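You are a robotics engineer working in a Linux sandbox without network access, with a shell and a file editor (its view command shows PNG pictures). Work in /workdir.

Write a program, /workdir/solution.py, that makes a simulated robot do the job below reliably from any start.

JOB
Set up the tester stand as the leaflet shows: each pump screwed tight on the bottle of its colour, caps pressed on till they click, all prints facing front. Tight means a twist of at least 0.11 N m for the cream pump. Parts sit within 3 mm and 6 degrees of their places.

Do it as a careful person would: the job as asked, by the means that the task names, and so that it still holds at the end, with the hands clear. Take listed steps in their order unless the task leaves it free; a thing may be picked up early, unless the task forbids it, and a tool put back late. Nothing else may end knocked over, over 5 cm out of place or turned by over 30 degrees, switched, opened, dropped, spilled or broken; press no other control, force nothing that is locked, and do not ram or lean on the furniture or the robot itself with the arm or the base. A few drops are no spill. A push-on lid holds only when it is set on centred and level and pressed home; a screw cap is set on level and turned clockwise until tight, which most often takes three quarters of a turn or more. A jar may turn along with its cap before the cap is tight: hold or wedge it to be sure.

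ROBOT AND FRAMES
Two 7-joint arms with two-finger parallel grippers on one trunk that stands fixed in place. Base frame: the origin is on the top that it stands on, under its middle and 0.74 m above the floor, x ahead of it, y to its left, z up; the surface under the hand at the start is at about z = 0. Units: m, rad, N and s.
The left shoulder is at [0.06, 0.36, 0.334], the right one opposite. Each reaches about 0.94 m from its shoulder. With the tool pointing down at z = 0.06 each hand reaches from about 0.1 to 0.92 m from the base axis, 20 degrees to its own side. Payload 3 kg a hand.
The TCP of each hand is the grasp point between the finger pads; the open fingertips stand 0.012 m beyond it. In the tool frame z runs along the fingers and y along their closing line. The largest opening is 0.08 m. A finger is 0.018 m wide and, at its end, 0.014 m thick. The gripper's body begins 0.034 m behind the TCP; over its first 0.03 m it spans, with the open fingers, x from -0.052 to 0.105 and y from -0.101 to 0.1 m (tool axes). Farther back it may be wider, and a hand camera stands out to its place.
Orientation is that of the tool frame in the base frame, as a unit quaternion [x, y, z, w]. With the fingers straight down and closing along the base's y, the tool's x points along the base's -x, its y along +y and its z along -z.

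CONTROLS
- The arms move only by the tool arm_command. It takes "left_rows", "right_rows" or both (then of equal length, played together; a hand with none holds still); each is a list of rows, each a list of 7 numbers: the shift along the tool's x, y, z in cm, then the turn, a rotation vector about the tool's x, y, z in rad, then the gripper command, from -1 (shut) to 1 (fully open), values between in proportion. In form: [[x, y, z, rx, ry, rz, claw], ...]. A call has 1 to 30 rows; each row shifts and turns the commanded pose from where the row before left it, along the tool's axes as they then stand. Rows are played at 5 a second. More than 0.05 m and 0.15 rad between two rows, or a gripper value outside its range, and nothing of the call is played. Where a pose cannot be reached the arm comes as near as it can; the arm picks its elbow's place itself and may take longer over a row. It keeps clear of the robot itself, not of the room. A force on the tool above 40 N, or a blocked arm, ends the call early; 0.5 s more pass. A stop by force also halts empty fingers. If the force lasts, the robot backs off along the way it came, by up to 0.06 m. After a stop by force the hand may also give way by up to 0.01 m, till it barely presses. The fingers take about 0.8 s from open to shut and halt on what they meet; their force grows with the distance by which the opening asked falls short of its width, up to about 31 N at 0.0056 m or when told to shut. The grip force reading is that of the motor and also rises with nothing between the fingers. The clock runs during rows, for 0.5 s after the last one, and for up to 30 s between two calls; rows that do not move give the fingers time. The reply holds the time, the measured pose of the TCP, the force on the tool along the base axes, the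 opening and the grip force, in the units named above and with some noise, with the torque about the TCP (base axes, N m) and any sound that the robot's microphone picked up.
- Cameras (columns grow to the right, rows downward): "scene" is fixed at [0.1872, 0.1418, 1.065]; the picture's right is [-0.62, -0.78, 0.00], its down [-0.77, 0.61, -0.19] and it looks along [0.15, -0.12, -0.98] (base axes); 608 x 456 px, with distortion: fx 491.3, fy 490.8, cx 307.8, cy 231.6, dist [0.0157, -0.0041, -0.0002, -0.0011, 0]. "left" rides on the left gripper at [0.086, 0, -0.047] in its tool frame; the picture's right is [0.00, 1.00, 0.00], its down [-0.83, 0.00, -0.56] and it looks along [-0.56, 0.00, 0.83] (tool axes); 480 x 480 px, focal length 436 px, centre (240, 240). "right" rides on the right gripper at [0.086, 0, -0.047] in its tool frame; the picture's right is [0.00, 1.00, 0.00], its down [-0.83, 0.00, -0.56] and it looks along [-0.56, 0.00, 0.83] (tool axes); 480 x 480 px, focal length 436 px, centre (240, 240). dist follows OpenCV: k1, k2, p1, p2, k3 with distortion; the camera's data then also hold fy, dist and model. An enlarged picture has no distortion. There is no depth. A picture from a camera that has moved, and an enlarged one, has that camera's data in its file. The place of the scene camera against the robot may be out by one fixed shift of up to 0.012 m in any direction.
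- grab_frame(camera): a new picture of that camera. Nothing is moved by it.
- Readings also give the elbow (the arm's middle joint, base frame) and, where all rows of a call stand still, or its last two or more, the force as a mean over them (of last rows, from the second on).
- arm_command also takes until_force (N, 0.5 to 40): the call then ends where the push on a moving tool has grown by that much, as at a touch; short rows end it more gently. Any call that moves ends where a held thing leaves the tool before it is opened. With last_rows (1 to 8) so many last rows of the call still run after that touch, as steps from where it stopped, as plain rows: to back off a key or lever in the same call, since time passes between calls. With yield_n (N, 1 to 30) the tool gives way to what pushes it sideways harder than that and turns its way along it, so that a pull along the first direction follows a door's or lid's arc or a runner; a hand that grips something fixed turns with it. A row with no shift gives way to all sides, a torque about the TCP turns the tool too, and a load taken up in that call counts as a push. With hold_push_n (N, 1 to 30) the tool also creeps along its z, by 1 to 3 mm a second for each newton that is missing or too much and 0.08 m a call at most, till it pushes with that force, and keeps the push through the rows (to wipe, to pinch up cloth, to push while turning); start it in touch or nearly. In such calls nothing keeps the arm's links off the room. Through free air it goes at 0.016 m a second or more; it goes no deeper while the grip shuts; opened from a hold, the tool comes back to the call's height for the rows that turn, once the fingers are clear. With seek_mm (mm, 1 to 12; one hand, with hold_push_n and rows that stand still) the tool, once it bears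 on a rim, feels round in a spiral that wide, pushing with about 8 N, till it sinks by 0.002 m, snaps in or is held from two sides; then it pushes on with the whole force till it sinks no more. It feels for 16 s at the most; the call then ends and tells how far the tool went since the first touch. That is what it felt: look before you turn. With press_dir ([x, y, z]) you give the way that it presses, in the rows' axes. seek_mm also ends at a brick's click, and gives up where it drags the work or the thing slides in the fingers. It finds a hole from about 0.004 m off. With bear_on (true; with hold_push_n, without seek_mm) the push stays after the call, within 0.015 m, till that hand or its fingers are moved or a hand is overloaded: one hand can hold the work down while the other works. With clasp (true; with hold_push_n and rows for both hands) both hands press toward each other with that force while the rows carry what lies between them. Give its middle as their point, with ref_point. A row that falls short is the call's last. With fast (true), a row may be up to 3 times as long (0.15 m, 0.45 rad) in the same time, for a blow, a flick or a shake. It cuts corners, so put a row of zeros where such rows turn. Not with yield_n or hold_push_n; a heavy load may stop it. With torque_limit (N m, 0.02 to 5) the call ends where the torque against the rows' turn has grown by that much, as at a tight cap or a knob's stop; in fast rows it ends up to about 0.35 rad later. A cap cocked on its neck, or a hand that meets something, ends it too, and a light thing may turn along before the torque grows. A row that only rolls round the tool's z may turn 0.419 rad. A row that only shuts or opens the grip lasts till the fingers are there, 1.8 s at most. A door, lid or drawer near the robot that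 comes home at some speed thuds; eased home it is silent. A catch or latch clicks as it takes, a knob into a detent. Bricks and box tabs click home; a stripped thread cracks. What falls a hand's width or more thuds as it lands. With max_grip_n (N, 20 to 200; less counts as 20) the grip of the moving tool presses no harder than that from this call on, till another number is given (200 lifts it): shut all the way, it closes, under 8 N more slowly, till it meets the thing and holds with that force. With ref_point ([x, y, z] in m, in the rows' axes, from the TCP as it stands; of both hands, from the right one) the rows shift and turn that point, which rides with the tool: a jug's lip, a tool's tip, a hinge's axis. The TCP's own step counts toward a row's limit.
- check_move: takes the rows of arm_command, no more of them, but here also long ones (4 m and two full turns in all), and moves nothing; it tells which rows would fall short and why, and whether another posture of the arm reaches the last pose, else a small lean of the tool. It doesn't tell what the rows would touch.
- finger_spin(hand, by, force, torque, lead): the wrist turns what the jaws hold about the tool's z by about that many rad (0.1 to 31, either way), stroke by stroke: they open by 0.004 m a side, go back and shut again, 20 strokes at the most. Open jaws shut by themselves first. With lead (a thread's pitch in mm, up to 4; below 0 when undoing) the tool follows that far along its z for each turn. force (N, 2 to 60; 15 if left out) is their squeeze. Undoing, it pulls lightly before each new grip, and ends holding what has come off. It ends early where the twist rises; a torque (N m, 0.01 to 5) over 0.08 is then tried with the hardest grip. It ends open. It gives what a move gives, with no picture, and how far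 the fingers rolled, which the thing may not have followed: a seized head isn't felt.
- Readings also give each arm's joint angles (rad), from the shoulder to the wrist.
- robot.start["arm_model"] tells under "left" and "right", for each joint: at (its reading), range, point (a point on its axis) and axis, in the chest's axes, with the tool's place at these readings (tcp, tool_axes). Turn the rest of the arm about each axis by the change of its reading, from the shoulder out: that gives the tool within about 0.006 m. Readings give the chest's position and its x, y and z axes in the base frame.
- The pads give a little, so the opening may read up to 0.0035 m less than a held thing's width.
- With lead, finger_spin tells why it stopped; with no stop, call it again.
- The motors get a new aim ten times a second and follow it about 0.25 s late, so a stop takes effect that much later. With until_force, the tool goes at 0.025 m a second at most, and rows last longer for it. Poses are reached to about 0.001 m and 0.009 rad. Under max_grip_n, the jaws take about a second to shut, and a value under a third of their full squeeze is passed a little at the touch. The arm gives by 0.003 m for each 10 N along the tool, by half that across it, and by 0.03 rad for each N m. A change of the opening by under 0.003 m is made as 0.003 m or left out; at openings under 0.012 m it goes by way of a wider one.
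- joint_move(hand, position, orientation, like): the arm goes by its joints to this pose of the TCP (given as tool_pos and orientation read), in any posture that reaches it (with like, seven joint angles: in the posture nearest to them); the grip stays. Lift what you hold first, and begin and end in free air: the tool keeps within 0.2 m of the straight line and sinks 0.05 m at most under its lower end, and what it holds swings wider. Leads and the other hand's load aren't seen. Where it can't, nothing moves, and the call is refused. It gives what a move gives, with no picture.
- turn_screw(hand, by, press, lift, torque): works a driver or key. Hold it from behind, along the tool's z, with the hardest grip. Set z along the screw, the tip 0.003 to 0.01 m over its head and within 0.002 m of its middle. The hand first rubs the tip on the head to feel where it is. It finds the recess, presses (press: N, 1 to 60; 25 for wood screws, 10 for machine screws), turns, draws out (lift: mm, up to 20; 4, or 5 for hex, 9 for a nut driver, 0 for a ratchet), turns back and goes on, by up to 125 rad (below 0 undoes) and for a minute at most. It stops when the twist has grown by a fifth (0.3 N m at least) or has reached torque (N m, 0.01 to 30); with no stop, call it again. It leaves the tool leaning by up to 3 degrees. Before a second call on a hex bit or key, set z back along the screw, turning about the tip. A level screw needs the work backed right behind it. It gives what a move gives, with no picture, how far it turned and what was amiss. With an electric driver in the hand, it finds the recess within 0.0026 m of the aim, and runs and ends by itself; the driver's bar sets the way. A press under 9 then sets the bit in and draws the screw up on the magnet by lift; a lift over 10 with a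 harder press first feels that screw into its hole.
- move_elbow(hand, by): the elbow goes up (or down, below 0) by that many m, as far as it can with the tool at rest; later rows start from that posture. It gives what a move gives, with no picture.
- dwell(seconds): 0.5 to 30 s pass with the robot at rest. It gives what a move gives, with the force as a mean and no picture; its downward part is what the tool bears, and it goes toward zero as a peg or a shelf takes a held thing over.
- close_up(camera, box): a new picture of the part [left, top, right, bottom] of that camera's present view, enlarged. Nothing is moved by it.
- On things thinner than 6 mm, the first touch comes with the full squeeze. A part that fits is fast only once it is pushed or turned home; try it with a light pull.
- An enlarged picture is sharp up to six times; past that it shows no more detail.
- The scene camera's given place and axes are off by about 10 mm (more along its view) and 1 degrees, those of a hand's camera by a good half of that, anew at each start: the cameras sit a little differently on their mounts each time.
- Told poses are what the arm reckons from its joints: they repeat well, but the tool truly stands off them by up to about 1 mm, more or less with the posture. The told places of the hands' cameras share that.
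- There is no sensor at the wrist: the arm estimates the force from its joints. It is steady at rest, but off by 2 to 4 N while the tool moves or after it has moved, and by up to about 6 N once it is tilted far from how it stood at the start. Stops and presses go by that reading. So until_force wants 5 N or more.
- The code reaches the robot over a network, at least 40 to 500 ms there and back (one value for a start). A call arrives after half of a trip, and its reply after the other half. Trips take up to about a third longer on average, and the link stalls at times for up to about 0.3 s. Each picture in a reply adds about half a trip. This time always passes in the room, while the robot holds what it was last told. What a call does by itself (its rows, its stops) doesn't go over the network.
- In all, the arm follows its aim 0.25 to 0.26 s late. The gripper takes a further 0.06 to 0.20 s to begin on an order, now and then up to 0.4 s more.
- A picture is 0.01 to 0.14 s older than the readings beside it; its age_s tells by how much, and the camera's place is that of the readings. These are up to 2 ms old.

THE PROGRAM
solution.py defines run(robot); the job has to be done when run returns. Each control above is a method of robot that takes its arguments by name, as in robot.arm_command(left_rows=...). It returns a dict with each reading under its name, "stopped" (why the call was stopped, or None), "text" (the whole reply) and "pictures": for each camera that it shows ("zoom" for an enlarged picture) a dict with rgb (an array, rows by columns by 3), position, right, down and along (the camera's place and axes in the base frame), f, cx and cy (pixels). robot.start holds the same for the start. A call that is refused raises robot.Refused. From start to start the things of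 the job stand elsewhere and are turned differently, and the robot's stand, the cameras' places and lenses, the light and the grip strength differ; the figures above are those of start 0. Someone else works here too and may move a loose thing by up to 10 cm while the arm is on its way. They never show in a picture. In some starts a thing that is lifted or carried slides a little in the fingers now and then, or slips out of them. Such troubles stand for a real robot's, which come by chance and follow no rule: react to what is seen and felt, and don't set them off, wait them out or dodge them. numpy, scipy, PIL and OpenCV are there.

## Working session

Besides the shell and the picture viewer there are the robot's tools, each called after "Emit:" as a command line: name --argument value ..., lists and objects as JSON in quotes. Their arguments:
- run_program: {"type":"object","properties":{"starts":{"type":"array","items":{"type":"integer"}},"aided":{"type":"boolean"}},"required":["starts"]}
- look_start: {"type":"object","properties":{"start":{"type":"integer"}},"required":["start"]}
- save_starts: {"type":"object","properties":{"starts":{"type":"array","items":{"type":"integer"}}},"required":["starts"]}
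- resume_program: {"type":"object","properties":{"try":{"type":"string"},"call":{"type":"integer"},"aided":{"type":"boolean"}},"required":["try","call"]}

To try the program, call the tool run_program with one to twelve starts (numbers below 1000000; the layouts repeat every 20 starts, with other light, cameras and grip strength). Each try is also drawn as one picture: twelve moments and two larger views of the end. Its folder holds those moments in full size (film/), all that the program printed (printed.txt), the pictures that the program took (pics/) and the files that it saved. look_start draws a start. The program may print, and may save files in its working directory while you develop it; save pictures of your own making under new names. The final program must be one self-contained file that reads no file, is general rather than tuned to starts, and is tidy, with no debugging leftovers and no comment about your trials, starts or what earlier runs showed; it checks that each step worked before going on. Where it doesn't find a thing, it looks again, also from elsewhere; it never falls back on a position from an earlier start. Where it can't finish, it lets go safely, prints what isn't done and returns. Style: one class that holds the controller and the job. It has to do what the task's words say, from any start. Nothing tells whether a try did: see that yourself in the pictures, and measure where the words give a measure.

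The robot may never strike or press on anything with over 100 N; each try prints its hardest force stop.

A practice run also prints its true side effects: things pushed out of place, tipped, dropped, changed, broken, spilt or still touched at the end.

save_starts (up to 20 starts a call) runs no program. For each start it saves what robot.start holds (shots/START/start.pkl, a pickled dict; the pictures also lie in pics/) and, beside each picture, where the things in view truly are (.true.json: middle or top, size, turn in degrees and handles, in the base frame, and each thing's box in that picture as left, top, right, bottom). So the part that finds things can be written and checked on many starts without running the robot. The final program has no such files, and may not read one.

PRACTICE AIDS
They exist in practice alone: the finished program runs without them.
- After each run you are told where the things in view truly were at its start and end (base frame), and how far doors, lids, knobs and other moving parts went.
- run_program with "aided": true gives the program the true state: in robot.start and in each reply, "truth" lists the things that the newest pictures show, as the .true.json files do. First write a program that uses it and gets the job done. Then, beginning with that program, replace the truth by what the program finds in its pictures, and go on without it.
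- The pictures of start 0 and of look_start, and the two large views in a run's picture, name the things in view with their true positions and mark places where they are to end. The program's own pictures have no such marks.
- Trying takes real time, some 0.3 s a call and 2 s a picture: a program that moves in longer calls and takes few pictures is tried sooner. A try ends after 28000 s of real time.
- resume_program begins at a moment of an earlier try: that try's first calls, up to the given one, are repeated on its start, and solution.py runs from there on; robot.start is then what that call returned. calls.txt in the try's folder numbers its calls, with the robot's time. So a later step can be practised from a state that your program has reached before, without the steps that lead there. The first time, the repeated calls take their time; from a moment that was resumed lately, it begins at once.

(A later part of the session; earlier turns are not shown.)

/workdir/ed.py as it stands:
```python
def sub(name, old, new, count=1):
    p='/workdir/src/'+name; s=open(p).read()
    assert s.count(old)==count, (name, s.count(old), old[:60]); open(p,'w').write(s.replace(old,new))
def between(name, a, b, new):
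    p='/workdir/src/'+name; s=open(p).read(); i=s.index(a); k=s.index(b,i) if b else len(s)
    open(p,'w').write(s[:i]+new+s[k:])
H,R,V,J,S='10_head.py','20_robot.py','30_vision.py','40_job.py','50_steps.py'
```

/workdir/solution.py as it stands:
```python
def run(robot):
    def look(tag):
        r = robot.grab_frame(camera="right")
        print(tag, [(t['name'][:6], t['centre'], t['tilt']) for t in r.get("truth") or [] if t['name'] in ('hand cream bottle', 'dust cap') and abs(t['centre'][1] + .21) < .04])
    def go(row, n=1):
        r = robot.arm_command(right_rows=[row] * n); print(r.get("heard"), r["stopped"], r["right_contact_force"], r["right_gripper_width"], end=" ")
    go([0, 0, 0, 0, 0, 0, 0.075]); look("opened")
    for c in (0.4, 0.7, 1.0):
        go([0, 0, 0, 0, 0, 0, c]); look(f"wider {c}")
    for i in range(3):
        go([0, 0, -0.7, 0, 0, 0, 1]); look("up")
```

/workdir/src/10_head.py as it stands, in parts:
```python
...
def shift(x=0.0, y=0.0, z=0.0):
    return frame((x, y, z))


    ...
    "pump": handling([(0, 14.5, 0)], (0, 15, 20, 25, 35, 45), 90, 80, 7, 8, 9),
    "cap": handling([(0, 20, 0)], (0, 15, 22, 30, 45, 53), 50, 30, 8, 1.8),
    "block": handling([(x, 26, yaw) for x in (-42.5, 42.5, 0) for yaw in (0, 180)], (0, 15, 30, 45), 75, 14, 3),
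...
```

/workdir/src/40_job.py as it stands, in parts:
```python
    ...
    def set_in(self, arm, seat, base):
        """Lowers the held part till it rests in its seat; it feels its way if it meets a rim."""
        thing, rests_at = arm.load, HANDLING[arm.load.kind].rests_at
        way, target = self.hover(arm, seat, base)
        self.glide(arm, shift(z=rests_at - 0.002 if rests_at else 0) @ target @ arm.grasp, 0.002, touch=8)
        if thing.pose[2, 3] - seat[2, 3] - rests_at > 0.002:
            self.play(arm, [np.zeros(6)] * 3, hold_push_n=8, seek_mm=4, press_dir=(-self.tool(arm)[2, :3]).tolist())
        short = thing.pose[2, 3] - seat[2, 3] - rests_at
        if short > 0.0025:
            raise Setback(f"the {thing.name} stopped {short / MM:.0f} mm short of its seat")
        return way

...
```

```bash
cd /workdir; for f in runs/*/moves.txt; do grep -B1 "held thing left" $f | cut -c1-110 | sed "s|^|$(echo $f | cut -c6-18) |" | tail -n +2 | grep -v "^.\{14\}--"; done | head -60; grep -h "slipped" runs/*/printed.txt | sort | uniq -c; ls runs | wc -l; grep -l "LEFT" runs/*/printed.txt | wc -l
```

```text
017_start12/m 58 92s p23 r arm_c glide<lift<take<install<attempt<attempt<work< [0.2117, 0.1339, 0.1743] F [2.2, 0.7, -1.3] w
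017_start14/m 63 110s p23 r arm_c glide<lift<take<install<attempt<attempt<work< [0.3638, 0.3406, 0.2066] F [0.7, -0.3, -1.1]
017_start15/m 341 696s p69 l arm_c glide<lift<take<install<attempt<attempt<work< [0.2844, -0.3875, 0.1293] F [0.2, 0.0, -2.5
017_start18/m 385 736s p77 r joint swing<swing<travel<take_turn<hover<set_in<ins [0.4725, -0.416, 0.179] F [0.0, 1.5, -3.1] 
019_start21/m 59 126s p22 r arm_c glide<lift<take<take<relocate<free_block<atte [0.3412, -0.3774, 0.1174] F [0.2, -0.1, -0.4
019_start21/m 597 1173s p117 r arm_c glide<lift<take<take<fetch<install<attempt<at [0.4514, -0.6206, 0.0558] F [-0.8, 0.3, 0
019_start21/m 598 1175s p117 r arm_c glide<lift<take<take<fetch<install<attempt<at [0.452, -0.6202, 0.1611] F [-1.7, -0.2, 1
019_start36/m 548 1161s p99 r arm_c glide<lift<take<take<fetch<install<attempt<at [0.499, 0.1745, 0.2076] F [0.2, 0.2, -0.8]
021_start1001 76 161s p29 r arm_c glide<lift<take<take<relocate<free_block<atte [0.2991, -0.3824, 0.0593] F [1.0, 0.4, 1.4] 
021_start1001 93 220s p34 r arm_c glide<lift<take<take<relocate<free_block<atte [0.3466, -0.3737, 0.058] F [-0.1, 0.2, 1.2] 
021_start1001 94 222s p34 r arm_c glide<lift<take<take<relocate<free_block<atte [0.3634, -0.3707, 0.118] F [-1.3, 0.6, 1.5] 
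021_start1001 178 371s p57 r arm_c glide<lift<take<take<fetch<install<attempt<at [0.2477, 0.0502, 0.2073] F [0.0, -1.2, 0.0]
021_start1001 179 374s p57 r joint swing<travel<take_turn<hover<set_in<install<a [0.3037, -0.0396, 0.1233] F [1.1, -1.6, 2.0
021_start1013 61 116s p25 l arm_c glide<lift<take<take<fetch<install<attempt<at [0.1656, -0.1394, 0.1795] F [-1.6, 0.7, 0.1]
024_start1001 58 130s p22 r arm_c glide<lift<take<take<relocate<free_block<atte [0.3419, -0.3776, 0.0577] F [2.0, 0.5, 0.6] 
024_start1001 415 941s p82 r arm_c set_fingers<grip<take<take<fetch<install<atte [0.3386, -0.5565, 0.0195] F [-0.7, 1.8, 0.6
024_start1001 416 942s p82 r arm_c glide<lift<take<take<fetch<install<attempt<at [0.3389, -0.5563, 0.0501] F [0.6, 0.7, 1.7]
024_start1007 501 996s p97 r arm_c glide<lift<take<take<fetch<install<attempt<at [0.3717, -0.61, 0.1606] F [0.3, 0.9, -0.6] 
024_start1013 389 832s p79 r arm_c glide<lift<take<take<fetch<install<attempt<at [0.4558, -0.4581, 0.1005] F [-1.1, 1.6, 1.1
024_start1018 57 117s p22 l arm_c glide<lift<take<take<relocate<free_block<atte [0.2447, -0.1346, 0.1497] F [0.0, -0.5, 1.3]
      8 Setback: the block slipped out of the fingers.
      2 Setback: the cap 1 slipped out of the fingers.
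      2 Setback: the cap 2 slipped out of the fingers.
      1 Setback: the card slipped out of the fingers.
      4 Setback: the green bottle slipped out of the fingers.
      1 Setback: the pink bottle slipped out of the fingers.
89
43
```

```bash
cd /workdir; cat src/30_vision.py | sed -n 250,577p
```

```text
        calibrate, the camera's place on its mount and the arm's error in each picture are
        fitted as well."""
        axes = np.eye(3) if origin is None else origin[:3, :3]
        if calibrate:
            freedom = np.concatenate([freedom, MOUNT_ERROR, *[ARM_ERROR] * len(views)])
        stiffness, moved = 1 / np.square([*freedom, EDGE_ERROR]), np.zeros(len(freedom) + 1)
        for reach in reaches:
            pivot = apply(pose, thing.shape.middle[None])[0] if origin is None else origin[:3, 3]
            rows = []
            for view in views:
                found = self.edge_errors(view, thing, pose, reach)
                if found is None:
                    continue
                points, push, error, spread, clear = found
                eye = self.eye(view)
                way, seen = push @ eye[:3, :3].T, (points - eye[:3, 3]) @ eye[:3, :3]
                slopes = [way @ axes, np.cross(points - pivot, way) @ axes]
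                if calibrate:
                    own = -np.column_stack([push, np.cross(seen, push)])
                    slopes += [own] + [own * (other is view) for other in views]
                weight = clear * min(1, 60 / len(points))
                rows.append(np.column_stack([error, spread, weight, *slopes, np.ones(len(points))]))
            if not rows:
                continue
            rows = np.concatenate(rows)
            (error, spread, clear), slopes = rows[:, :3].T, rows[:, 3:]
            step = np.zeros(len(moved))
            for looseness in (4, 2, 1.5, 1.5, 1.5):
                weight = clear / (spread ** 2 + ((error - slopes @ step) / looseness) ** 2)
                step = np.linalg.solve((slopes.T * weight) @ slopes + np.diag(stiffness),
                                       (slopes.T * weight) @ error - stiffness * moved)
            moved[:-1] += step[:-1]
            pose = frame(pivot + axes @ step[:3], axes @ step[3:6]) @ shift(*-pivot) @ pose
            if calibrate:
                mount, *errors = (frame(*part) for part in step[6:-1].reshape(-1, 2, 3))
                self.mount[views[0].camera] = self.mount[views[0].camera] @ mount
                for view, error in zip(views, errors):
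                    view.error = view.error @ error
        return pose

    def snugness(self, thing, views, pose, slack=0.0):
        """The share of a model's edges that lie right on edges in the pictures."""
        scores = []
        for *_, error, spread, clear in filter(None, (self.edge_errors(view, thing, pose, 0) for view in views)):
            error = error - np.clip(np.median(error), -EDGE_ERROR, EDGE_ERROR)
            scores.append(clear * np.exp(-(error / (2 * spread + slack)) ** 2))
        return sum(map(sum, scores)) / (sum(map(len, scores)) + 5)

    def refit(self, thing, views, freedom=(0.002, 0.002, 1e-6, 1e-6, 1e-6, 0.004)):
        """The pose, within a few millimetres of the known one, that fits some pictures best."""
        fits = [self.fit(thing, views, shift(x, y) @ thing.pose, freedom, (-0.0015, -0.001, 0, 0))
                for x, y in product((0, -0.002, 0.002), repeat=2)]
        return max(fits, key=lambda pose: self.snugness(thing, views, pose)
                   * np.exp(-(length(pose[:3, 3] - thing.pose[:3, 3]) / 0.007) ** 2))

    def support(self, thing, views, pose, slack=0.002):
        """The share of the outline where the thing's colour ends, and how many points show.
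        The card has no one colour, so any sharp edge counts for it."""
        total = count = 0
        for view in views:
            points, normals = self.outline(view, thing, pose, thing.kind != "card")
            if len(points):
                pixels, depth = self.project(view, points)
                step = normals * np.maximum(2.0, slack * view.focal[0] / depth)[:, None]
                if thing.kind == "card":
                    offsets, clear = self.sharp_edges(view, pixels, normals, 4)
                    total += (clear * (abs(offsets) < 1.5)).sum()
                else:
                    deep, inside, outside = (self.share(view, thing.colour, pixels + way * step) for way in (-2, -1, 1))
                    total += (np.maximum(deep, inside) - outside).sum()
                count += len(points)
        return total / max(count, 1), count

    # Finding things

    def blobs(self, thing, view, height):
        """Pixels where a patch of the thing's colour and size shows, with how well its size fits."""
        mask = ((self.mask(view, thing.colour) > 127) & (self.robot_depths(view) > 5)).astype(np.uint8)
        for other in self.things.values():
            for hull in other.shape.hulls if other is not thing and other.pose is not None else ():
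                pixels, depth = self.project(view, apply(other.pose, hull))
                if depth.min() > 0.03:
                    cv2.fillConvexPoly(mask, cv2.convexHull(pixels.astype(np.int32)), 0)
        mask = cv2.morphologyEx(mask, cv2.MORPH_OPEN, np.ones((3, 3), np.uint8))
        mask = cv2.morphologyEx(mask, cv2.MORPH_CLOSE, np.ones((7, 7), np.uint8))
        _, _, stats, centres = cv2.connectedComponentsWithStats(mask)
        places = self.point_at(view, centres[1:], height)
        depths = self.project(view, places)[1]
        share = stats[1:, cv2.CC_STAT_AREA] * (depths / view.focal[0]) ** 2 / thing.shape.area
        keep = (share > 0.2) & (share < 3) & (length(places[:, :2]) < 1.1)
        keep &= self.visible(view, places, thing) & (self.room_gaps(places, 0.0, [thing]) > 0.002)
        return [(min(part, 1 / part), view, pixel) for part, pixel in zip(share[keep], centres[1:][keep])]

    def guesses(self, thing, views):
        """Sets of poses that a thing may have at one place, the likelier places first."""
        holder, places = HOLDERS.get(thing.kind, (None, ()))
        if holder and self.things[holder].pose is not None:
            yield [self.things[holder].pose @ place for place in places]
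        if thing.last_seen is not None and thing.seat is not None:
            yield [self.first_rest(thing)]
        rests = [resting(thing.shape, up) for up in thing.shape.rests]
        heights = [apply(rest, thing.shape.middle[None])[0, 2] for rest in rests]
        found = [blob for view in views if rests for blob in self.blobs(thing, view, heights[0])]
        for _, view, pixel in sorted(found, key=lambda blob: -blob[0])[:10]:
            reach, poses = min(thing.shape.size / 8, 0.025), []
            asides = [np.zeros(3), *(circle(50, 0, 6) if thing is self.stand else ())]
            for rest, height in zip(rests, heights):
                place = self.point_at(view, pixel, height) * [1, 1, 0]
                yaws = np.linspace(0, 2 * np.pi, thing.shape.turns if upright(rest) else 9, endpoint=False)
                fits = [self.fit(thing, [view], frame(place + aside, yaw * UP) @ rest, LOOSE,
                                 (reach, reach / 2, reach / 3)) for aside, yaw in product(asides, yaws)]
                poses += sorted(fits, key=lambda pose: -self.credit(thing, [view], pose, reach / 4))[:1 + len(asides)]
            yield poses

    def credit(self, thing, views, pose, slack=0.002):
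        """The support of a pose, less where little of it shows."""
        share, count = self.support(thing, views, pose, slack)
        return share * count / (count + 10)

    def merit(self, thing, views, pose):
        """How well a pose agrees with both the colours and the edges, from 0 to 1."""
        return (self.credit(thing, views, pose) + self.snugness(thing, views, pose, EDGE_ERROR)) / 2

    def refined(self, thing, views, pose, freedom=NEAR):
        """A pose fitted from up to a centimetre off. The card can only lean in its slot."""
        if thing.kind != "card":
            return self.fit(thing, views, pose, freedom, (0.008, 0.005, 0.003, -0.002, 0, 0))
        fits = [self.fit(thing, views, pose @ spin(x=lean), LEANING, (-0.002, -0.0015, -0.001, 0, 0), pose)
                for lean in np.linspace(-2.5, 2.5, 5) * DEGREE]
        return max(fits, key=lambda fit: self.snugness(thing, views, fit, EDGE_ERROR))

    def has_room(self, thing, pose):
        """Whether a thing in this pose sits in its seat, or its core keeps out of all other things."""
        low, high = thing.shape.boxes[0]
        core = (low + high) / 2 + 0.35 * (high - low) * np.array(list(product((-1, 0, 1), repeat=3)))
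        return self.in_place(thing, pose) or self.room_gaps(apply(pose, core), 0.0, [thing]).min() > 0

    def best_views(self, thing, views, pose):
        """The few pictures that show most of a thing; a corner alone fits many things."""
        return sorted(views, key=lambda view: -len(self.outline(view, thing, pose)[0]))[:3]

    def locate(self, thing, views):
        """Looks for a thing all over some pictures; tells whether it was found. Once it has
        been lost, it may have either end up, or lie askew on something."""
        best, found, thing.pose, lost = 0.0, None, None, thing.last_seen is not None
        for poses in self.guesses(thing, views):
            for pose in poses:
                some = self.best_views(thing, views, pose)
                pose = self.refined(thing, some, pose)
                merit = self.merit(thing, some, pose) - 0.05 * (not upright(pose))
                if merit > best and self.credit(thing, some, pose) > 0.42 and self.has_room(thing, pose):
                    best, found = merit, pose
            if best > 0.75:
                break
        if lost and 0 < best < 0.65:
            some = self.best_views(thing, views, found)
            askew = self.refined(thing, some, self.refined(thing, some, found, ASKEW), ASKEW)
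            if self.merit(thing, some, askew) > best + 0.15:
                best, found = self.merit(thing, some, askew), askew
        thing.pose = found if best > 0.52 * lost else None
        thing.votes = np.array([0.0 if lost or upright(twin) else -10.0 for twin in thing.shape.twins])
        return thing.pose is not None

    def confirm(self, thing, views):
        """Refines a thing's pose where it was last seen; tells whether it is still there.
        The card's place is that of its rest, which shows from all sides."""
        pose, rest = thing.pose, self.things["rest"]
        if thing.kind == "card" and rest.pose is not None and length((pose - rest.pose)[:3, 3]) < 0.03:
            if not self.confirm(rest, views):
                return False
            pose = rest.pose @ HOLDERS["card"][1][0] @ spin(z=np.pi * (pose[:3, 0] @ rest.pose[:3, 0] < 0))
        fitted = self.refined(thing, views, pose)
        there = self.credit(thing, views, fitted) > 0.4
        if there:
            thing.pose = pose if thing.kind == "card" else fitted
        return there

    def read_mark(self, thing, views):
        """Turns a thing's pose into the twin of it whose print or opening the pictures show."""
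        if thing.kind in MARKS:
            twins = thing.shape.twins
            thing.votes += [sum(self.mark_shows(thing, view, thing.pose @ twin) for view in views) for twin in twins]
            best = thing.votes.argmax()
            thing.pose, thing.votes = thing.pose @ twins[best], thing.votes[np.arange(len(twins)) ^ best]

    @staticmethod
    def certainty(thing):
        return thing.votes[0] - thing.votes[1:].max(initial=-10)

    def mark_shows(self, thing, view, pose):
        """Up to 1 where the mark shows as the pose has it, down to -1 where it does not."""
        points, normal = apply(pose, MARKS[thing.kind][0]), pose[:3, :3] @ MARKS[thing.kind][1]
        way = self.eye(view)[:3, 3] - points.mean(0)
        facing = unit(way) @ normal
        shown = self.visible(view, points, thing)
        if facing < 0.2 or shown.mean() < 0.5:
            return 0.0
        pixels = self.project(view, points)[0]
        tones = self.tone(view, pixels)
        if thing.kind == "bottle":  # a white label
            label = np.median(tones[shown], 0)
            marked = ramp(label.min() / label.max(), 0.65, 0.85)
        elif thing.kind == "cap":  # a dark hollow within the rim
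            edge, hollow = np.median(tones[:, 1].reshape(2, -1), axis=1)
            marked = ramp(1 - hollow / edge, 0.08, 0.25)
        elif thing.kind == "block":  # fine lettering in the upper rows alone
            rows = tones[:, 1].reshape(-1, 6)
            fine, coarse = (gaussian_filter1d(rows, blur, axis=0) for blur in (0.8, 4))
            ink = (abs(fine - coarse) / coarse)[shown.reshape(-1, 6).mean(1) > 0.4]
            marked = ramp(np.median(ink[:, 3:]) - np.median(ink[:, :3]), 0.012, 0.03)
        else:  # a coloured band
            marked = ramp(self.share(view, thing.colour, pixels[shown]).mean(), 0.1, 0.4)
        return (2 * marked - 1) * shown.mean() * ramp(facing * 0.3 / length(way), 0.12, 0.6)

    # Looking about

    def viewpoint(self, arms, target, distance, headings=None, leans=(0, 20, 34), thing=None):
        """The easiest arm and posture from which a camera sees a point, or None. The camera
        looks toward a heading (rad), leaning from straight down (degrees)."""
        headings = np.arange(0, 360, 30) * DEGREE if headings is None else headings
        choices = []
        for heading, lean in product(headings, np.array(leans) * DEGREE):
            eye = target - distance * np.array([np.sin(lean) * np.cos(heading),
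                                                np.sin(lean) * np.sin(heading), -np.cos(lean)])
            pose = shift(*eye) @ pointing(heading, lean - CAMERA_PITCH) @ shift(*-CAMERA_PLACE)
            sight = np.linspace(target + 0.05 * unit(eye - target), eye, 14)
            hidden = (self.room_gaps(sight, 0.0, [thing]) < 0.012).any()
            for arm in arms:
                carried = self.carried_by(arm)
                other = self.other(arm)
                if min(self.hand_gaps(pose[None], carried)) > 0.02:
                    found = self.best_posture(arm, [pose], carried,
                                              partner=None if other.load else self.parking(other))
                    if found:
                        choices.append((found[0] + 3 * hidden + 0.6 * (arm is not self.active), arm, found[1]))
        return min(choices, key=lambda choice: choice[0])[1:] if choices else None

    def look_at(self, target, distance, arms=None, **options):
        """A list with a picture of a point from a hand's camera; empty if none can see it."""
        for _ in range(2):
            found = self.viewpoint(arms or self.arms.values(), target, distance, **options)
            if found:
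                with suppress(NoWay):
                    self.take_turn(*found)
                    return [self.snapshot(found[0].hand)]
        return []

    def find_stand(self):
        """Finds the stand in the scene camera; else the arms draw in, and their cameras help."""
        stand, best, found = self.stand, 0.45, None
        for reach in (None, 0.36, 0.28):
            for arm in self.arms.values() if reach else ():
                pose = self.tool(arm)
                pose[:3, 3] = arm.base + unit((pose[:3, 3] - arm.base) * [1, 1, 0]) * reach + 0.38 * UP
                self.glide(arm, pose)
            for camera in ("scene", *HANDS) if reach else ("scene",):
                views = [self.snapshot(camera)]
                self.balance(views)
                if self.locate(stand, views):
                    shown = self.visible(views[0], apply(stand.pose, stand.shape.corners), stand).mean()
                    merit = self.merit(stand, views, stand.pose) * ramp(shown, 0.2, 0.7)
                    best, found = max((best, found), (merit, stand.pose), key=lambda fit: fit[0])
            if best > 0.58:
                break
        stand.pose = found
        if found is None:
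            raise Setback("the stand was not found")
        self.furnish()

    def furnish(self):
        """Tells from the stand's pose where the furniture is and where each part belongs."""
        if self.stand.pose[:2, 1] @ self.stand.pose[:2, 3] < 0:
            self.stand.pose = self.stand.pose @ spin(z=np.pi)
        self.things["room"].pose = self.stand.pose
        self.things["leaflet"].pose = self.stand.pose @ frame((0, 0.228, 0.14), (-29 * DEGREE, 0, 0))
        seats = {"block": (0, -54, 12), "card": (0, 60, 12)}
        for number, (colour, x) in enumerate(zip(COLOURS, (-85, 0, 85)), 1):
            seats.update({f"{colour} bottle": (x, 0, 12), f"{colour} pump": (x, 0, 94), f"cap {number}": (x, 0, 111)})
        for name, place in seats.items():
            self.things[name].seat = self.stand.pose @ shift(*np.array(place) * MM)

    def calibrate(self, arm):
        """Learns how a hand's camera sits on its mount, from views of the stand."""
        middle = self.stand.pose[:3, 3]
        outward = np.arctan2(*(middle - arm.base)[1::-1])
        views, self.mount[arm.hand] = [], np.eye(4)
        for heading, leans, distance, ahead, aside in (
                (-100, (10, 25), 0.38, 0, 0.08), (-35, (35, 25), 0.45, 0, -0.1), (0, (-5, 5), 0.33, -0.05, 0),
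                (0, (20, 10), 0.5, 0.1, 0), (35, (35, 25), 0.38, 0, 0.08), (100, (10, 25), 0.38, 0, -0.08)):
            heading = outward + heading * DEGREE
            target = middle + (spin(z=heading) @ shift(ahead, aside))[:3, 3]
            views += self.look_at(target, distance, [arm], leans=leans, thing=self.stand,
                                  headings=heading + np.array([-15, 0, 15]) * DEGREE)
        if len(views) < 3:
            raise Setback(f"the {arm.hand} camera cannot be brought over the stand")
        self.balance(views)
        pose = self.stand.pose
        for reaches in ((0.04, 0.03, 0.02, 0.012, 0.008, 0.005, 0.003), (-0.004, -0.003, -0.002, -0.002, 0, 0, 0, 0)):
            pose = self.fit(self.stand, views, pose, (0.03, 0.03, 1e-6, 1e-6, 1e-6, 0.1), reaches,
                            calibrate=True)
            self.balance(views)
        if self.credit(self.stand, views, pose) < 0.5:
            raise Setback(f"the {arm.hand} camera does not see the stand where it should")
        self.stand.pose = pose
        self.furnish()
        return views

    def missing(self):
        return [thing for thing in self.things.values() if thing.colour and thing.pose is None]

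    def take_stock(self, views):
        """Looks for the missing things, and measures them once all that hides them is known."""
        for thing in [thing for thing in self.missing() if self.locate(thing, views)]:
            self.confirm(thing, views)
            self.read_mark(thing, views)

    def survey(self, views=()):
        """Looks over the table, and again from elsewhere while something is missing."""
        views = list(views)
        spots = [(-0.22, 0.08), (-0.46, 0.06), (-0.42, -0.16), (-0.15, -0.2),
                 (0.12, -0.22), (0.4, -0.18), (0.32, 0.08)]
        wider = [(0.55, 0.05), (0.2, 0.15), (0, -0.3), (-0.1, 0.1), (-0.3, -0.05), (-0.6, -0.1), (-0.6, 0.2)]
        for leans, spots in (((0, 15), spots), ((25, 35), wider), ((35, 45), spots)):
            for x, y in spots:
                views += self.look_at((self.stand.pose @ shift(x, y))[:3, 3], 0.44, leans=leans)
            self.take_stock(views)
            if not self.missing():
                return
```

```bash
cd /workdir; python - <<'E'
from ed import *
sub(H,'(0, 15, 22, 30, 45, 53), 50, 30, 8, 1.8)','(0, 15, 22, 30, 45, 53), 50, 30, 17, 1.8)')
sub(J,'shift(z=rests_at - 0.002 if rests_at else 0)','shift(z=0.75 * rests_at)')
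E
sed -n 1,125p src/20_robot.py
```

```text
class Setback(Exception):
    """A step did not work out; it may be tried again."""


class NoWay(Setback):
    """No plan was found; nothing has moved."""


class TesterStandJob:
    """The controller of both arms and the job."""

    def __init__(self, robot):
        self.robot = robot
        self.readings = robot.start
        self.arms = {hand: self.model_arm(hand) for hand in HANDS}
        self.fixtures = np.vstack([POLE] + [np.column_stack([arm.centres, arm.radii + 0.022])[arm.links == 0]
                                            for arm in self.arms.values()])
        self.mount = {camera: np.eye(4) for camera in (*HANDS, "scene")}
        self.table_colour = {}
        self.random = np.random.default_rng(1)
        self.things = {}
        for kind, colour in (("stand", "slate"), ("room", None), ("leaflet", None), ("rest", "wood"),
                             ("rack", "wood"), ("card", "teal"), ("block", "yellow")):
            self.add_thing(kind, kind, colour)
        for colour in COLOURS:
            self.add_thing(f"{colour} bottle", "bottle", colour)
            self.add_thing(f"{colour} pump", "pump", colour)
        for number in (1, 2, 3):
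            self.add_thing(f"cap {number}", "cap", "white")
        self.stand = self.things["stand"]
        self.active, self.clicked = None, False
        self.floor = TALLEST  # the arms keep above it while it is not known where things stand

    def add_thing(self, name, kind, colour):
        self.things[name] = Record(name=name, kind=kind, colour=colour, shape=SHAPES[kind],
                                   pose=None, last_seen=None, seat=None, stage=0, votes=None)

    # The arms' geometry

    def model_arm(self, hand):
        """An arm's joints at the start, and balls round its links with 15 mm to spare."""
        start = self.robot.start
        model = start["arm_model"][hand]
        chest = shift(*start["chest position"])
        points, axes = apply(chest, np.array(model["point"])), unit(np.array(model["axis"]))
        tool = chest @ frame(model["tcp"], turn_of(np.array(model["tool_axes"]).T))
        shoulder, _, upper, elbow, wrist, _, flange = points
        back, up = unit(axes[4] * (axes[4] @ (elbow - wrist))), -tool[:3, 2]
        bulge = unit(np.cross(up, flange - wrist)) * -np.sign(shoulder[1])
        balls = [(0, shoulder * [1, 1, z], 0.072) for z in (0.25, 0.45, 0.68)]
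        balls += [(0, shoulder * [1, 1, 0] - [back_by, 0, -0.01], 0.09) for back_by in (0.015, 0.07)]
        balls += [(1, shoulder + axes[1] * side, 0.07) for side in (-0.06, 0.06)]
        balls += [(2, shoulder + (upper - shoulder) * part, 0.062) for part in (0.3, 0.55, 0.8)]
        balls += [(3, elbow + axes[3] * side, 0.062) for side in (-0.055, 0.055)]
        balls += [(4, wrist + back * way, 0.062) for way in (0.3, 0.23)]
        balls += [(5, wrist + back * way + bulge * out, 0.045)
                  for way, out in ((0.17, 0.04), (0.115, 0.07), (0.06, 0.08), (0, 0.08))]
        balls += [(6, wrist + bulge * 0.01, 0.058)]
        balls += [(6, flange + up * way, 0.05) for way in (0.1, 0.145)]
        return Record(hand=hand, zero=np.array(model["at"]), limits=np.array(model["range"]),
                      points=points, axes=axes, tool=tool, base=shoulder * [1, 1, 0],
                      links=np.array([ball[0] for ball in balls]),
                      centres=np.array([ball[1] for ball in balls]),
                      radii=np.array([ball[2] for ball in balls]) + 0.015,
                      opening=OPEN, load=None, grasp=None, firm_grasp=None, held_width=0.0, park=None,
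                      above=None, origin=None, visited=[], shunned=[], refused=[])

    @staticmethod
    def link_poses(arm, postures):
        """How each link has moved since the start."""
        poses = [np.broadcast_to(np.eye(4), postures.shape[:-1] + (4, 4))]
        for point, axis, angles in zip(arm.points, arm.axes, np.moveaxis(postures - arm.zero, -1, 0)):
            joint = poses[0].copy()
            joint[..., :3, :3] = about(axis, angles)
            joint[..., :3, 3] = point - joint[..., :3, :3] @ point
            poses.append(poses[-1] @ joint)
        return np.stack(poses, -3)

    def tool_at(self, arm, postures):
        return self.link_poses(arm, postures)[..., 7, :, :] @ arm.tool

    @staticmethod
    def postures_for(arm, pose):
        """The postures that reach a tool pose, for many angles of the last joint."""
        axes, points = arm.axes, arm.points
        last = np.arange(*arm.limits[6], 0.04) - arm.zero[6]
        whole, back = pose[:3, :3] @ arm.tool[:3, :3].T, about(axes[6], -last)
        turn = whole @ back
        offset = turned(whole, points[6] - back @ points[6] - arm.tool[:3, 3]) + pose[:3, 3]
        span = length(turn @ points[4] + offset - points[0])
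        fore, upper = points[4] - points[3], points[0] - points[3]
        cosine = (fore @ fore + upper @ upper - span ** 2) / (2 * length(fore) * length(upper))
        shoulder = turned(undone(turn), points[0] - offset) - points[4]
        middle, found = arm.limits.mean(1), []
        for elbow_sign, wrist_sign in product((1, -1), repeat=2):
            bend = angle_about(axes[3], fore, upper) + elbow_sign * np.arccos(np.clip(cosine, -1, 1))
            elbow = about(axes[3], bend)
            *wrist, exists = two_angles(axes[4], axes[5], shoulder,
                                        turned(undone(elbow), upper) - fore, wrist_sign)
            rest = turn @ undone(elbow @ about(axes[4], wrist[0]) @ about(axes[5], wrist[1]))
            for sign in (1, -1):
                *swing, _ = two_angles(axes[0], axes[1], axes[2], rest @ axes[2], sign)
                twist = undone(about(axes[0], swing[0]) @ about(axes[1], swing[1])) @ rest
                angles = [*swing, angle_about(axes[2], axes[1], twist @ axes[1]), bend, *wrist, last]
                postures = (np.stack(angles, -1) + arm.zero - middle + np.pi) % (2 * np.pi) - np.pi + middle
                inside = (postures > arm.limits[:, 0] + 0.115) & (postures < arm.limits[:, 1] - 0.115)
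                found.append(postures[exists & (abs(cosine) < 0.985) & inside.all(1)])
        return np.concatenate(found)

    @staticmethod
    def hand_balls(opening, load=None, grasp=None):
        """Balls round the fingers, the hand and its load, in the tool frame."""
        half = opening / MM / 2
        parts = [grid(xs, (-half - out, half + out), zs, radius) for xs, out, zs, radius in (
            ((-3, 3), 6, (6, -2), 6), ([0], 9.5, [-12], 9.5), ((0,), 14, [-25], 13))] + [HAND]
        for low, high in load.shape.boxes / MM if load else ():
            radius = max(6, min(high - low) / 2)
            balls = grid(*(np.linspace(a + radius * 0.7, b - radius * 0.7, int((b - a) / radius / 2.5) + 2)
                           for a, b in zip(low, high)), radius)
            parts.append(np.column_stack([apply(inverse(grasp), balls[:, :3]), balls[:, 3]]))
        return np.concatenate(parts)

    def arm_balls(self, arm, postures, carried):
```

```bash
cd /workdir; sed -n 1,250p src/30_vision.py; cat src/90_run.py; cat build.sh; cat r_full.py
```

```text
    # Pictures

    def view_of(self, picture, camera):
        """A picture with its camera's data, in colours relative to the table's."""
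        rgb = cv2.GaussianBlur(np.asarray(picture["rgb"], np.float32), (0, 0), 0.6)
        told = shift(*picture["position"])
        told[:3, :3] = Rotation.from_matrix(
            np.array([picture["right"], picture["down"], picture["along"]]).T).as_matrix()
        return Record(camera=camera, told=told, error=np.eye(4), raw=rgb, masks={},
                      balls=POLE,
                      focal=np.array([picture["f"], picture.get("fy", picture["f"])]),
                      centre=np.array([picture["cx"], picture["cy"]]) - 0.5,
                      lens=np.array(picture.get("dist", np.zeros(5)), float),
                      size=np.array(rgb.shape[1::-1]))

    def snapshot(self, camera):
        """A new picture, with balls round the robot as it then stood."""
        view = self.view_of(self.call("grab_frame", camera=camera)["pictures"][camera], camera)
        for arm in self.arms.values():
            centres, radii = self.arm_balls(arm, self.posture(arm), self.hand_balls(self.width(arm)))
            radii += np.where(np.arange(len(radii)) < len(arm.radii), -0.012, 0.0025)
            view.balls = np.vstack([view.balls, np.column_stack([centres, radii])])
        return view

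    def robot_depths(self, view):
        """How far off the robot itself stands in each pixel."""
        if "robot" not in view.masks:
            view.masks["robot"] = np.full(view.size[::-1], 9, np.float32)
            pixels, depths = self.project(view, view.balls[:, :3])
            for index in np.argsort(-depths):
                radius, depth = view.balls[index, 3], depths[index]
                if depth > radius + 0.01:
                    cv2.circle(view.masks["robot"], tuple(map(int, pixels[index])),
                               int(radius * view.focal[0] / depth), float(depth), -1)
        return view.masks["robot"]

    def eye(self, view):
        return view.told @ self.mount[view.camera] @ view.error

    def project(self, view, points):
        """Pixels and depths of points of the base frame."""
        eye = self.eye(view)
        seen = (points - eye[:3, 3]) @ eye[:3, :3]
        flat = seen[..., :2] / np.maximum(seen[..., 2:], 0.01)
        square = np.minimum((flat ** 2).sum(-1, keepdims=True), 1.0)
        flat = flat * (1 + square * (view.lens[0] + square * view.lens[1]))
        return flat * view.focal + view.centre, seen[..., 2]

    def point_at(self, view, pixels, height):
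        """Where the rays through these pixels meet a level plane."""
        eye = self.eye(view)
        flat = (np.asarray(pixels, float) - view.centre) / view.focal
        flat = flat / (1 + view.lens[0] * (flat ** 2).sum(-1, keepdims=True))
        rays = np.concatenate([flat, np.ones_like(flat[..., :1])], -1) @ eye[:3, :3].T
        return eye[:3, 3] + rays * (height - eye[2, 3]) / np.minimum(rays[..., 2:], -0.05)

    @staticmethod
    def sample(image, pixels):
        if not len(pixels):
            return np.zeros(pixels.shape[:-1] + image.shape[2:])
        places = pixels.reshape(len(pixels), -1, 2).astype(np.float32)
        values = cv2.remap(image, places, None, cv2.INTER_LINEAR, borderMode=cv2.BORDER_REPLICATE)
        return values.reshape(pixels.shape[:-1] + image.shape[2:])

    @staticmethod
    def chroma(rgb):
        """Redness, yellowness and brightness."""
        red, green, blue = np.moveaxis(rgb, -1, 0)
        total = red + green + blue
        scale = 1.5 / (total + 0.2)
        return (red - green) * scale, ((red + green) / 2 - blue) * 1.15 * scale, total / 3

    def balance(self, views):
        """Learns the colour that the table has in a camera: the commonest warm one."""
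        rgb = np.concatenate([view.raw[::4, ::4].reshape(-1, 3) for view in views])
        red, yellow, bright = self.chroma(rgb / 150)
        warm = (bright > 0.45) & (bright < 1.55) & (yellow > 0.05)
        counts, reds, yellows = np.histogram2d(
            red[warm], yellow[warm], [np.arange(-0.1, 0.2, 0.004), np.arange(0, 0.32, 0.004)])
        counts = cv2.GaussianBlur(counts, (0, 0), 2)
        peaks = np.argwhere((counts == cv2.dilate(counts, np.ones((7, 7))))
                            & (counts > 0.3 * counts.max()))
        row, column = peaks[peaks[:, 1].argmax()]
        table = warm & (np.hypot(red - reds[row] - 0.002, yellow - yellows[column] - 0.002) < 0.02)
        self.table_colour[views[0].camera] = np.median(rgb[table], 0)
        for view in views:
            view.masks = {}

    def mask(self, view, colour):
        """How much each pixel has this colour, from 0 to 255."""
        if colour not in view.masks:
            red, yellow, bright = self.chroma(
                cv2.GaussianBlur(view.raw, (0, 0), 0.8) / self.table_colour[view.camera].astype(np.float32))
            warmth, across = 0.55 * red + 0.83 * yellow, red - 0.68 * yellow
            shares = {
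                "green": ramp(-red, 0.05, 0.14) * ramp(yellow, -0.08, -0.03),
                "pink": ramp(across, 0.05, 0.14) * ramp(red, 0.04, 0.1),
                "orange": ramp(warmth, 0.22, 0.34) * ramp(red, 0.11, 0.17),
                "yellow": ramp(-across, 0.045, 0.085) * ramp(red, -0.05, -0.02),
                "wood": ramp(warmth, 0.08, 0.16) * ramp(-warmth, -0.42, -0.34) * ramp(-abs(across), -0.07, -0.04),
                "teal": ramp(-red, 0.045, 0.075) * ramp(-yellow, 0.06, 0.1) * ramp(bright, 0.4, 0.5),
                "white": ramp(-yellow, 0.02, 0.05) * ramp(-abs(red + 0.015), -0.05, -0.035) * ramp(bright, 0.4, 0.55),
                "slate": np.maximum(ramp(-yellow, 0.04, 0.08) * ramp(-bright, -1.1, -0.9), ramp(-bright, -0.2, -0.12)),
            }
            view.masks.update({name: (255 * share).astype(np.uint8) for name, share in shares.items()})
        return view.masks[colour]

    def share(self, view, colour, pixels):
        return self.sample(self.mask(view, colour), pixels) / 255

    def tone(self, view, pixels):
        """The colours at some pixels, relative to the table's."""
        return self.sample(view.raw, pixels) / self.table_colour[view.camera]

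    # Fitting models to pictures

    @staticmethod
    def behind(eye, points, boxes, grow):
        """Which points have one of the boxes between them and the eye."""
        way = eye - points
        way = np.where(abs(way) < 1e-9, 1e-9, way)[:, None]
        near = (boxes[:, 0] - grow - points[:, None]) / way
        far = (boxes[:, 1] + grow - points[:, None]) / way
        enter, leave = np.minimum(near, far).max(-1), np.maximum(near, far).min(-1)
        return ((enter < leave) & (leave > 0) & (enter < 1)).any(1)

    def visible(self, view, points, thing):
        """Which points lie in the picture, not hidden by the robot or by other things."""
        pixels, depth = self.project(view, points)
        shown = (depth > 0.03) & ((pixels > 4) & (pixels < view.size - 5)).all(1)
        column, row = np.clip(pixels, 0, view.size - 1).astype(int).T
        shown &= self.robot_depths(view)[row, column] > depth - 0.012
        eye = self.eye(view)[:3, 3]
        for other in self.things.values():
            if other is not thing and other.pose is not None and shown.any():
                local = apply(inverse(other.pose), np.vstack([eye, points]))
                lifted = local[1:] + unit(local[0] - local[1:]) * 0.004
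                shown &= ~self.behind(local[0], lifted, other.shape.boxes, 0.0007)
        return shown

    def in_front(self, view, pose, hull):
        """The part of a convex piece that lies before the camera."""
        ahead = self.project(view, apply(pose, hull))[1][:, None] - 0.025
        front = ahead[:, 0] > 0
        part = ahead[front, None] / (ahead[front, None] - ahead[~front])
        cuts = hull[front, None] + part * (hull[~front] - hull[front, None])
        return np.vstack([hull[front], cuts.reshape(-1, 3)])

    def outline(self, view, thing, pose, coloured=False):
        """Visible points on the outline of a thing or of its coloured part, with outward
        normals in the picture."""
        points, normals, polygons = [], [], []
        for hull in thing.shape.patches if coloured else thing.shape.hulls:
            if coloured and thing.colour == "white":  # lower down it takes on the table's colour
                hull = hull[(hull - thing.shape.middle) @ pose[2, :3] > -MM]
            hull = self.in_front(view, pose, hull)
            if len(hull) < 4:
                return np.zeros((0, 3)), np.zeros((0, 2))
            pixels, depth = self.project(view, apply(pose, hull))
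            ring = cv2.convexHull(pixels.astype(np.float32), returnPoints=False)[:, 0]
            ring = np.append(ring, ring[0])
            sides = np.diff(pixels[ring], axis=0)
            outward = unit(sides[:, ::-1] * [1, -1])
            arc = np.append(0, np.cumsum(length(sides) + 1e-6))
            step = max(3.0, thing.shape.size / 50 * view.focal[0] / depth.mean())
            where = np.interp(np.arange(step / 2, arc[-1], step), arc, np.arange(len(arc)))
            side = where.astype(int)
            points.append(hull[ring[side]] + (where - side)[:, None]
                          * (hull[ring[side + 1]] - hull[ring[side]]))
            normals.append(outward[side])
            polygons.append((outward, (outward * pixels[ring[:-1]]).sum(1)))
        owner = np.repeat(np.arange(len(points)), [len(part) for part in points])
        points, normals = np.concatenate(points), np.concatenate(normals)
        eye = apply(inverse(pose), self.eye(view)[None, :3, 3])[0]
        keep = ~self.behind(eye, points, thing.shape.shades, 0.0)
        points = apply(pose, points)
        pixels = self.project(view, points)[0] + normals
        for index, (outward, offset) in enumerate(polygons):
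            keep &= (owner == index) | ((pixels @ outward.T - offset).max(1) > 1)
        keep &= self.visible(view, points, thing)
        return points[keep], normals[keep]

    def inner_lines(self, view, thing, pose):
        """Visible points on the lines within a thing's outline, with their normals."""
        points, ways, facing = np.moveaxis(thing.shape.lines, 1, 0)
        eye = apply(inverse(pose), self.eye(view)[None, :3, 3])[0]
        keep = (unit(eye - points) * facing).sum(1) > 0.2
        keep &= ~self.behind(eye, points, thing.shape.boxes, -0.0003)
        ahead, points = apply(pose, points + ways * MM), apply(pose, points)
        keep &= self.visible(view, points, thing)
        along = self.project(view, ahead[keep])[0] - self.project(view, points[keep])[0]
        return points[keep], unit(along[:, ::-1] * [1, -1])

    @staticmethod
    def crossings(pixels, normals, steps):
        """Pixels across each edge, in three rows along it."""
        along = normals[:, None, None, ::-1] * [1, -1] * np.array([-2, 0, 2])[:, None]
        return pixels[:, None, None] + normals[:, None, None] * steps[:, None, None] + along

    def colour_steps(self, view, colour, pixels, normals, reach):
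        """How far outward the colour ends at each point, and how clearly."""
        width = int(np.clip(reach / 3, 2, 6))
        steps = np.arange(-int(reach) - width, int(reach) + width) + 0.5
        profile = self.share(view, colour, self.crossings(pixels, normals, steps)).mean(2)
        total = np.cumsum(np.pad(profile, ((0, 0), (1, 0))), 1)
        drop = (2 * total[:, width:-width] - total[:, :-2 * width] - total[:, 2 * width:]) / width
        offsets = np.arange(-int(reach), int(reach) + 1)
        best = (drop * np.exp(-0.3 * (offsets / reach) ** 2)).argmax(1)
        return offsets[best], ramp(drop[np.arange(len(best)), best], 0.2, 0.6)

    def sharp_edges(self, view, pixels, normals, reach):
        """The nearest edge at each point to a fraction of a pixel, and how clear it is."""
        steps = np.arange(-reach - 1, reach + 1.1, 0.5)
        profile = self.tone(view, self.crossings(pixels, normals, steps)).mean(2)
        slope = length(profile[:, 2:] - profile[:, :-2])
        before, peak, after = slope[:, :-2], slope[:, 1:-1], slope[:, 2:]
        steps = steps[2:-2]
        worth = np.sqrt(peak) * (peak >= before) * (peak >= after) * np.exp(-0.5 * (steps / reach) ** 2)
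        best = np.arange(len(worth)), worth.argmax(1)
        bend = np.minimum(before[best] - 2 * peak[best] + after[best], -1e-9)
        offsets = steps[best[1]] + np.clip(0.25 * (before[best] - after[best]) / bend, -0.25, 0.25)
        return offsets, ramp(peak[best], 0.008, 0.03) * (worth[best] > 0)

    def edge_errors(self, view, thing, pose, reach):
        """Model points, how they move the picture's edges, and how far off they are (m).
        A reach above 0 looks that far for the end of the thing's colour, one below 0 for a
        sharp edge; 0 takes the sharp edges close by, with those inside the outline."""
        points, normals = self.outline(view, thing, pose, reach > 0)
        if not reach:
            points, normals = map(np.concatenate, zip((points, normals),
                                                      self.inner_lines(view, thing, pose)))
        if len(points) < 6:
            return None
        pixels, depth = self.project(view, points)
        pixel = depth / view.focal[0]
        if reach > 0:
            offsets, clear = self.colour_steps(view, thing.colour, pixels, normals, max(3, reach / pixel.mean()))
            spread = np.maximum(pixel, reach / 3)
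        else:
            offsets, clear = self.sharp_edges(view, pixels, normals,
                                              np.clip(round((-reach or 0.0008) / pixel.mean()), 2, 8))
            spread = np.hypot(0.4 * pixel, 0.00015)
        inward = -(normals * (pixels - view.centre) / view.focal).sum(1)
        return points, np.column_stack([normals, inward]), offsets * pixel, spread, clear

    def fit(self, thing, views, pose, freedom, reaches, origin=None, calibrate=False):
        """Moves a pose till the model lies on the pictures' edges. freedom tells how far it
        may shift and turn (m, rad): about its middle, or in the frame origin. With
        calibrate, the camera's place on its mount and the arm's error in each picture are


def run(robot):
    undone = TesterStandJob(robot).work()
    print(f"Not done: {'; '.join(undone)}." if undone else "The tester stand is set up.")
#!/bin/bash
# build.sh [dev tail]
cd /workdir; cat src/[1-8]*.py > solution.py
if [ -n "$1" ]; then cat "$@" >> solution.py; else cat src/90_run.py >> solution.py; fi
python -m py_compile solution.py
def run(robot):
    j = make(robot)
    try:
        j.say("LEFT", j.work())
    except Exception:
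        traceback.print_exc(file=sys.stdout)
    finally:
        j.save()
```

```bash
cd /workdir; ./build.sh dev.py r_full.py
```

```text
(no output)
```

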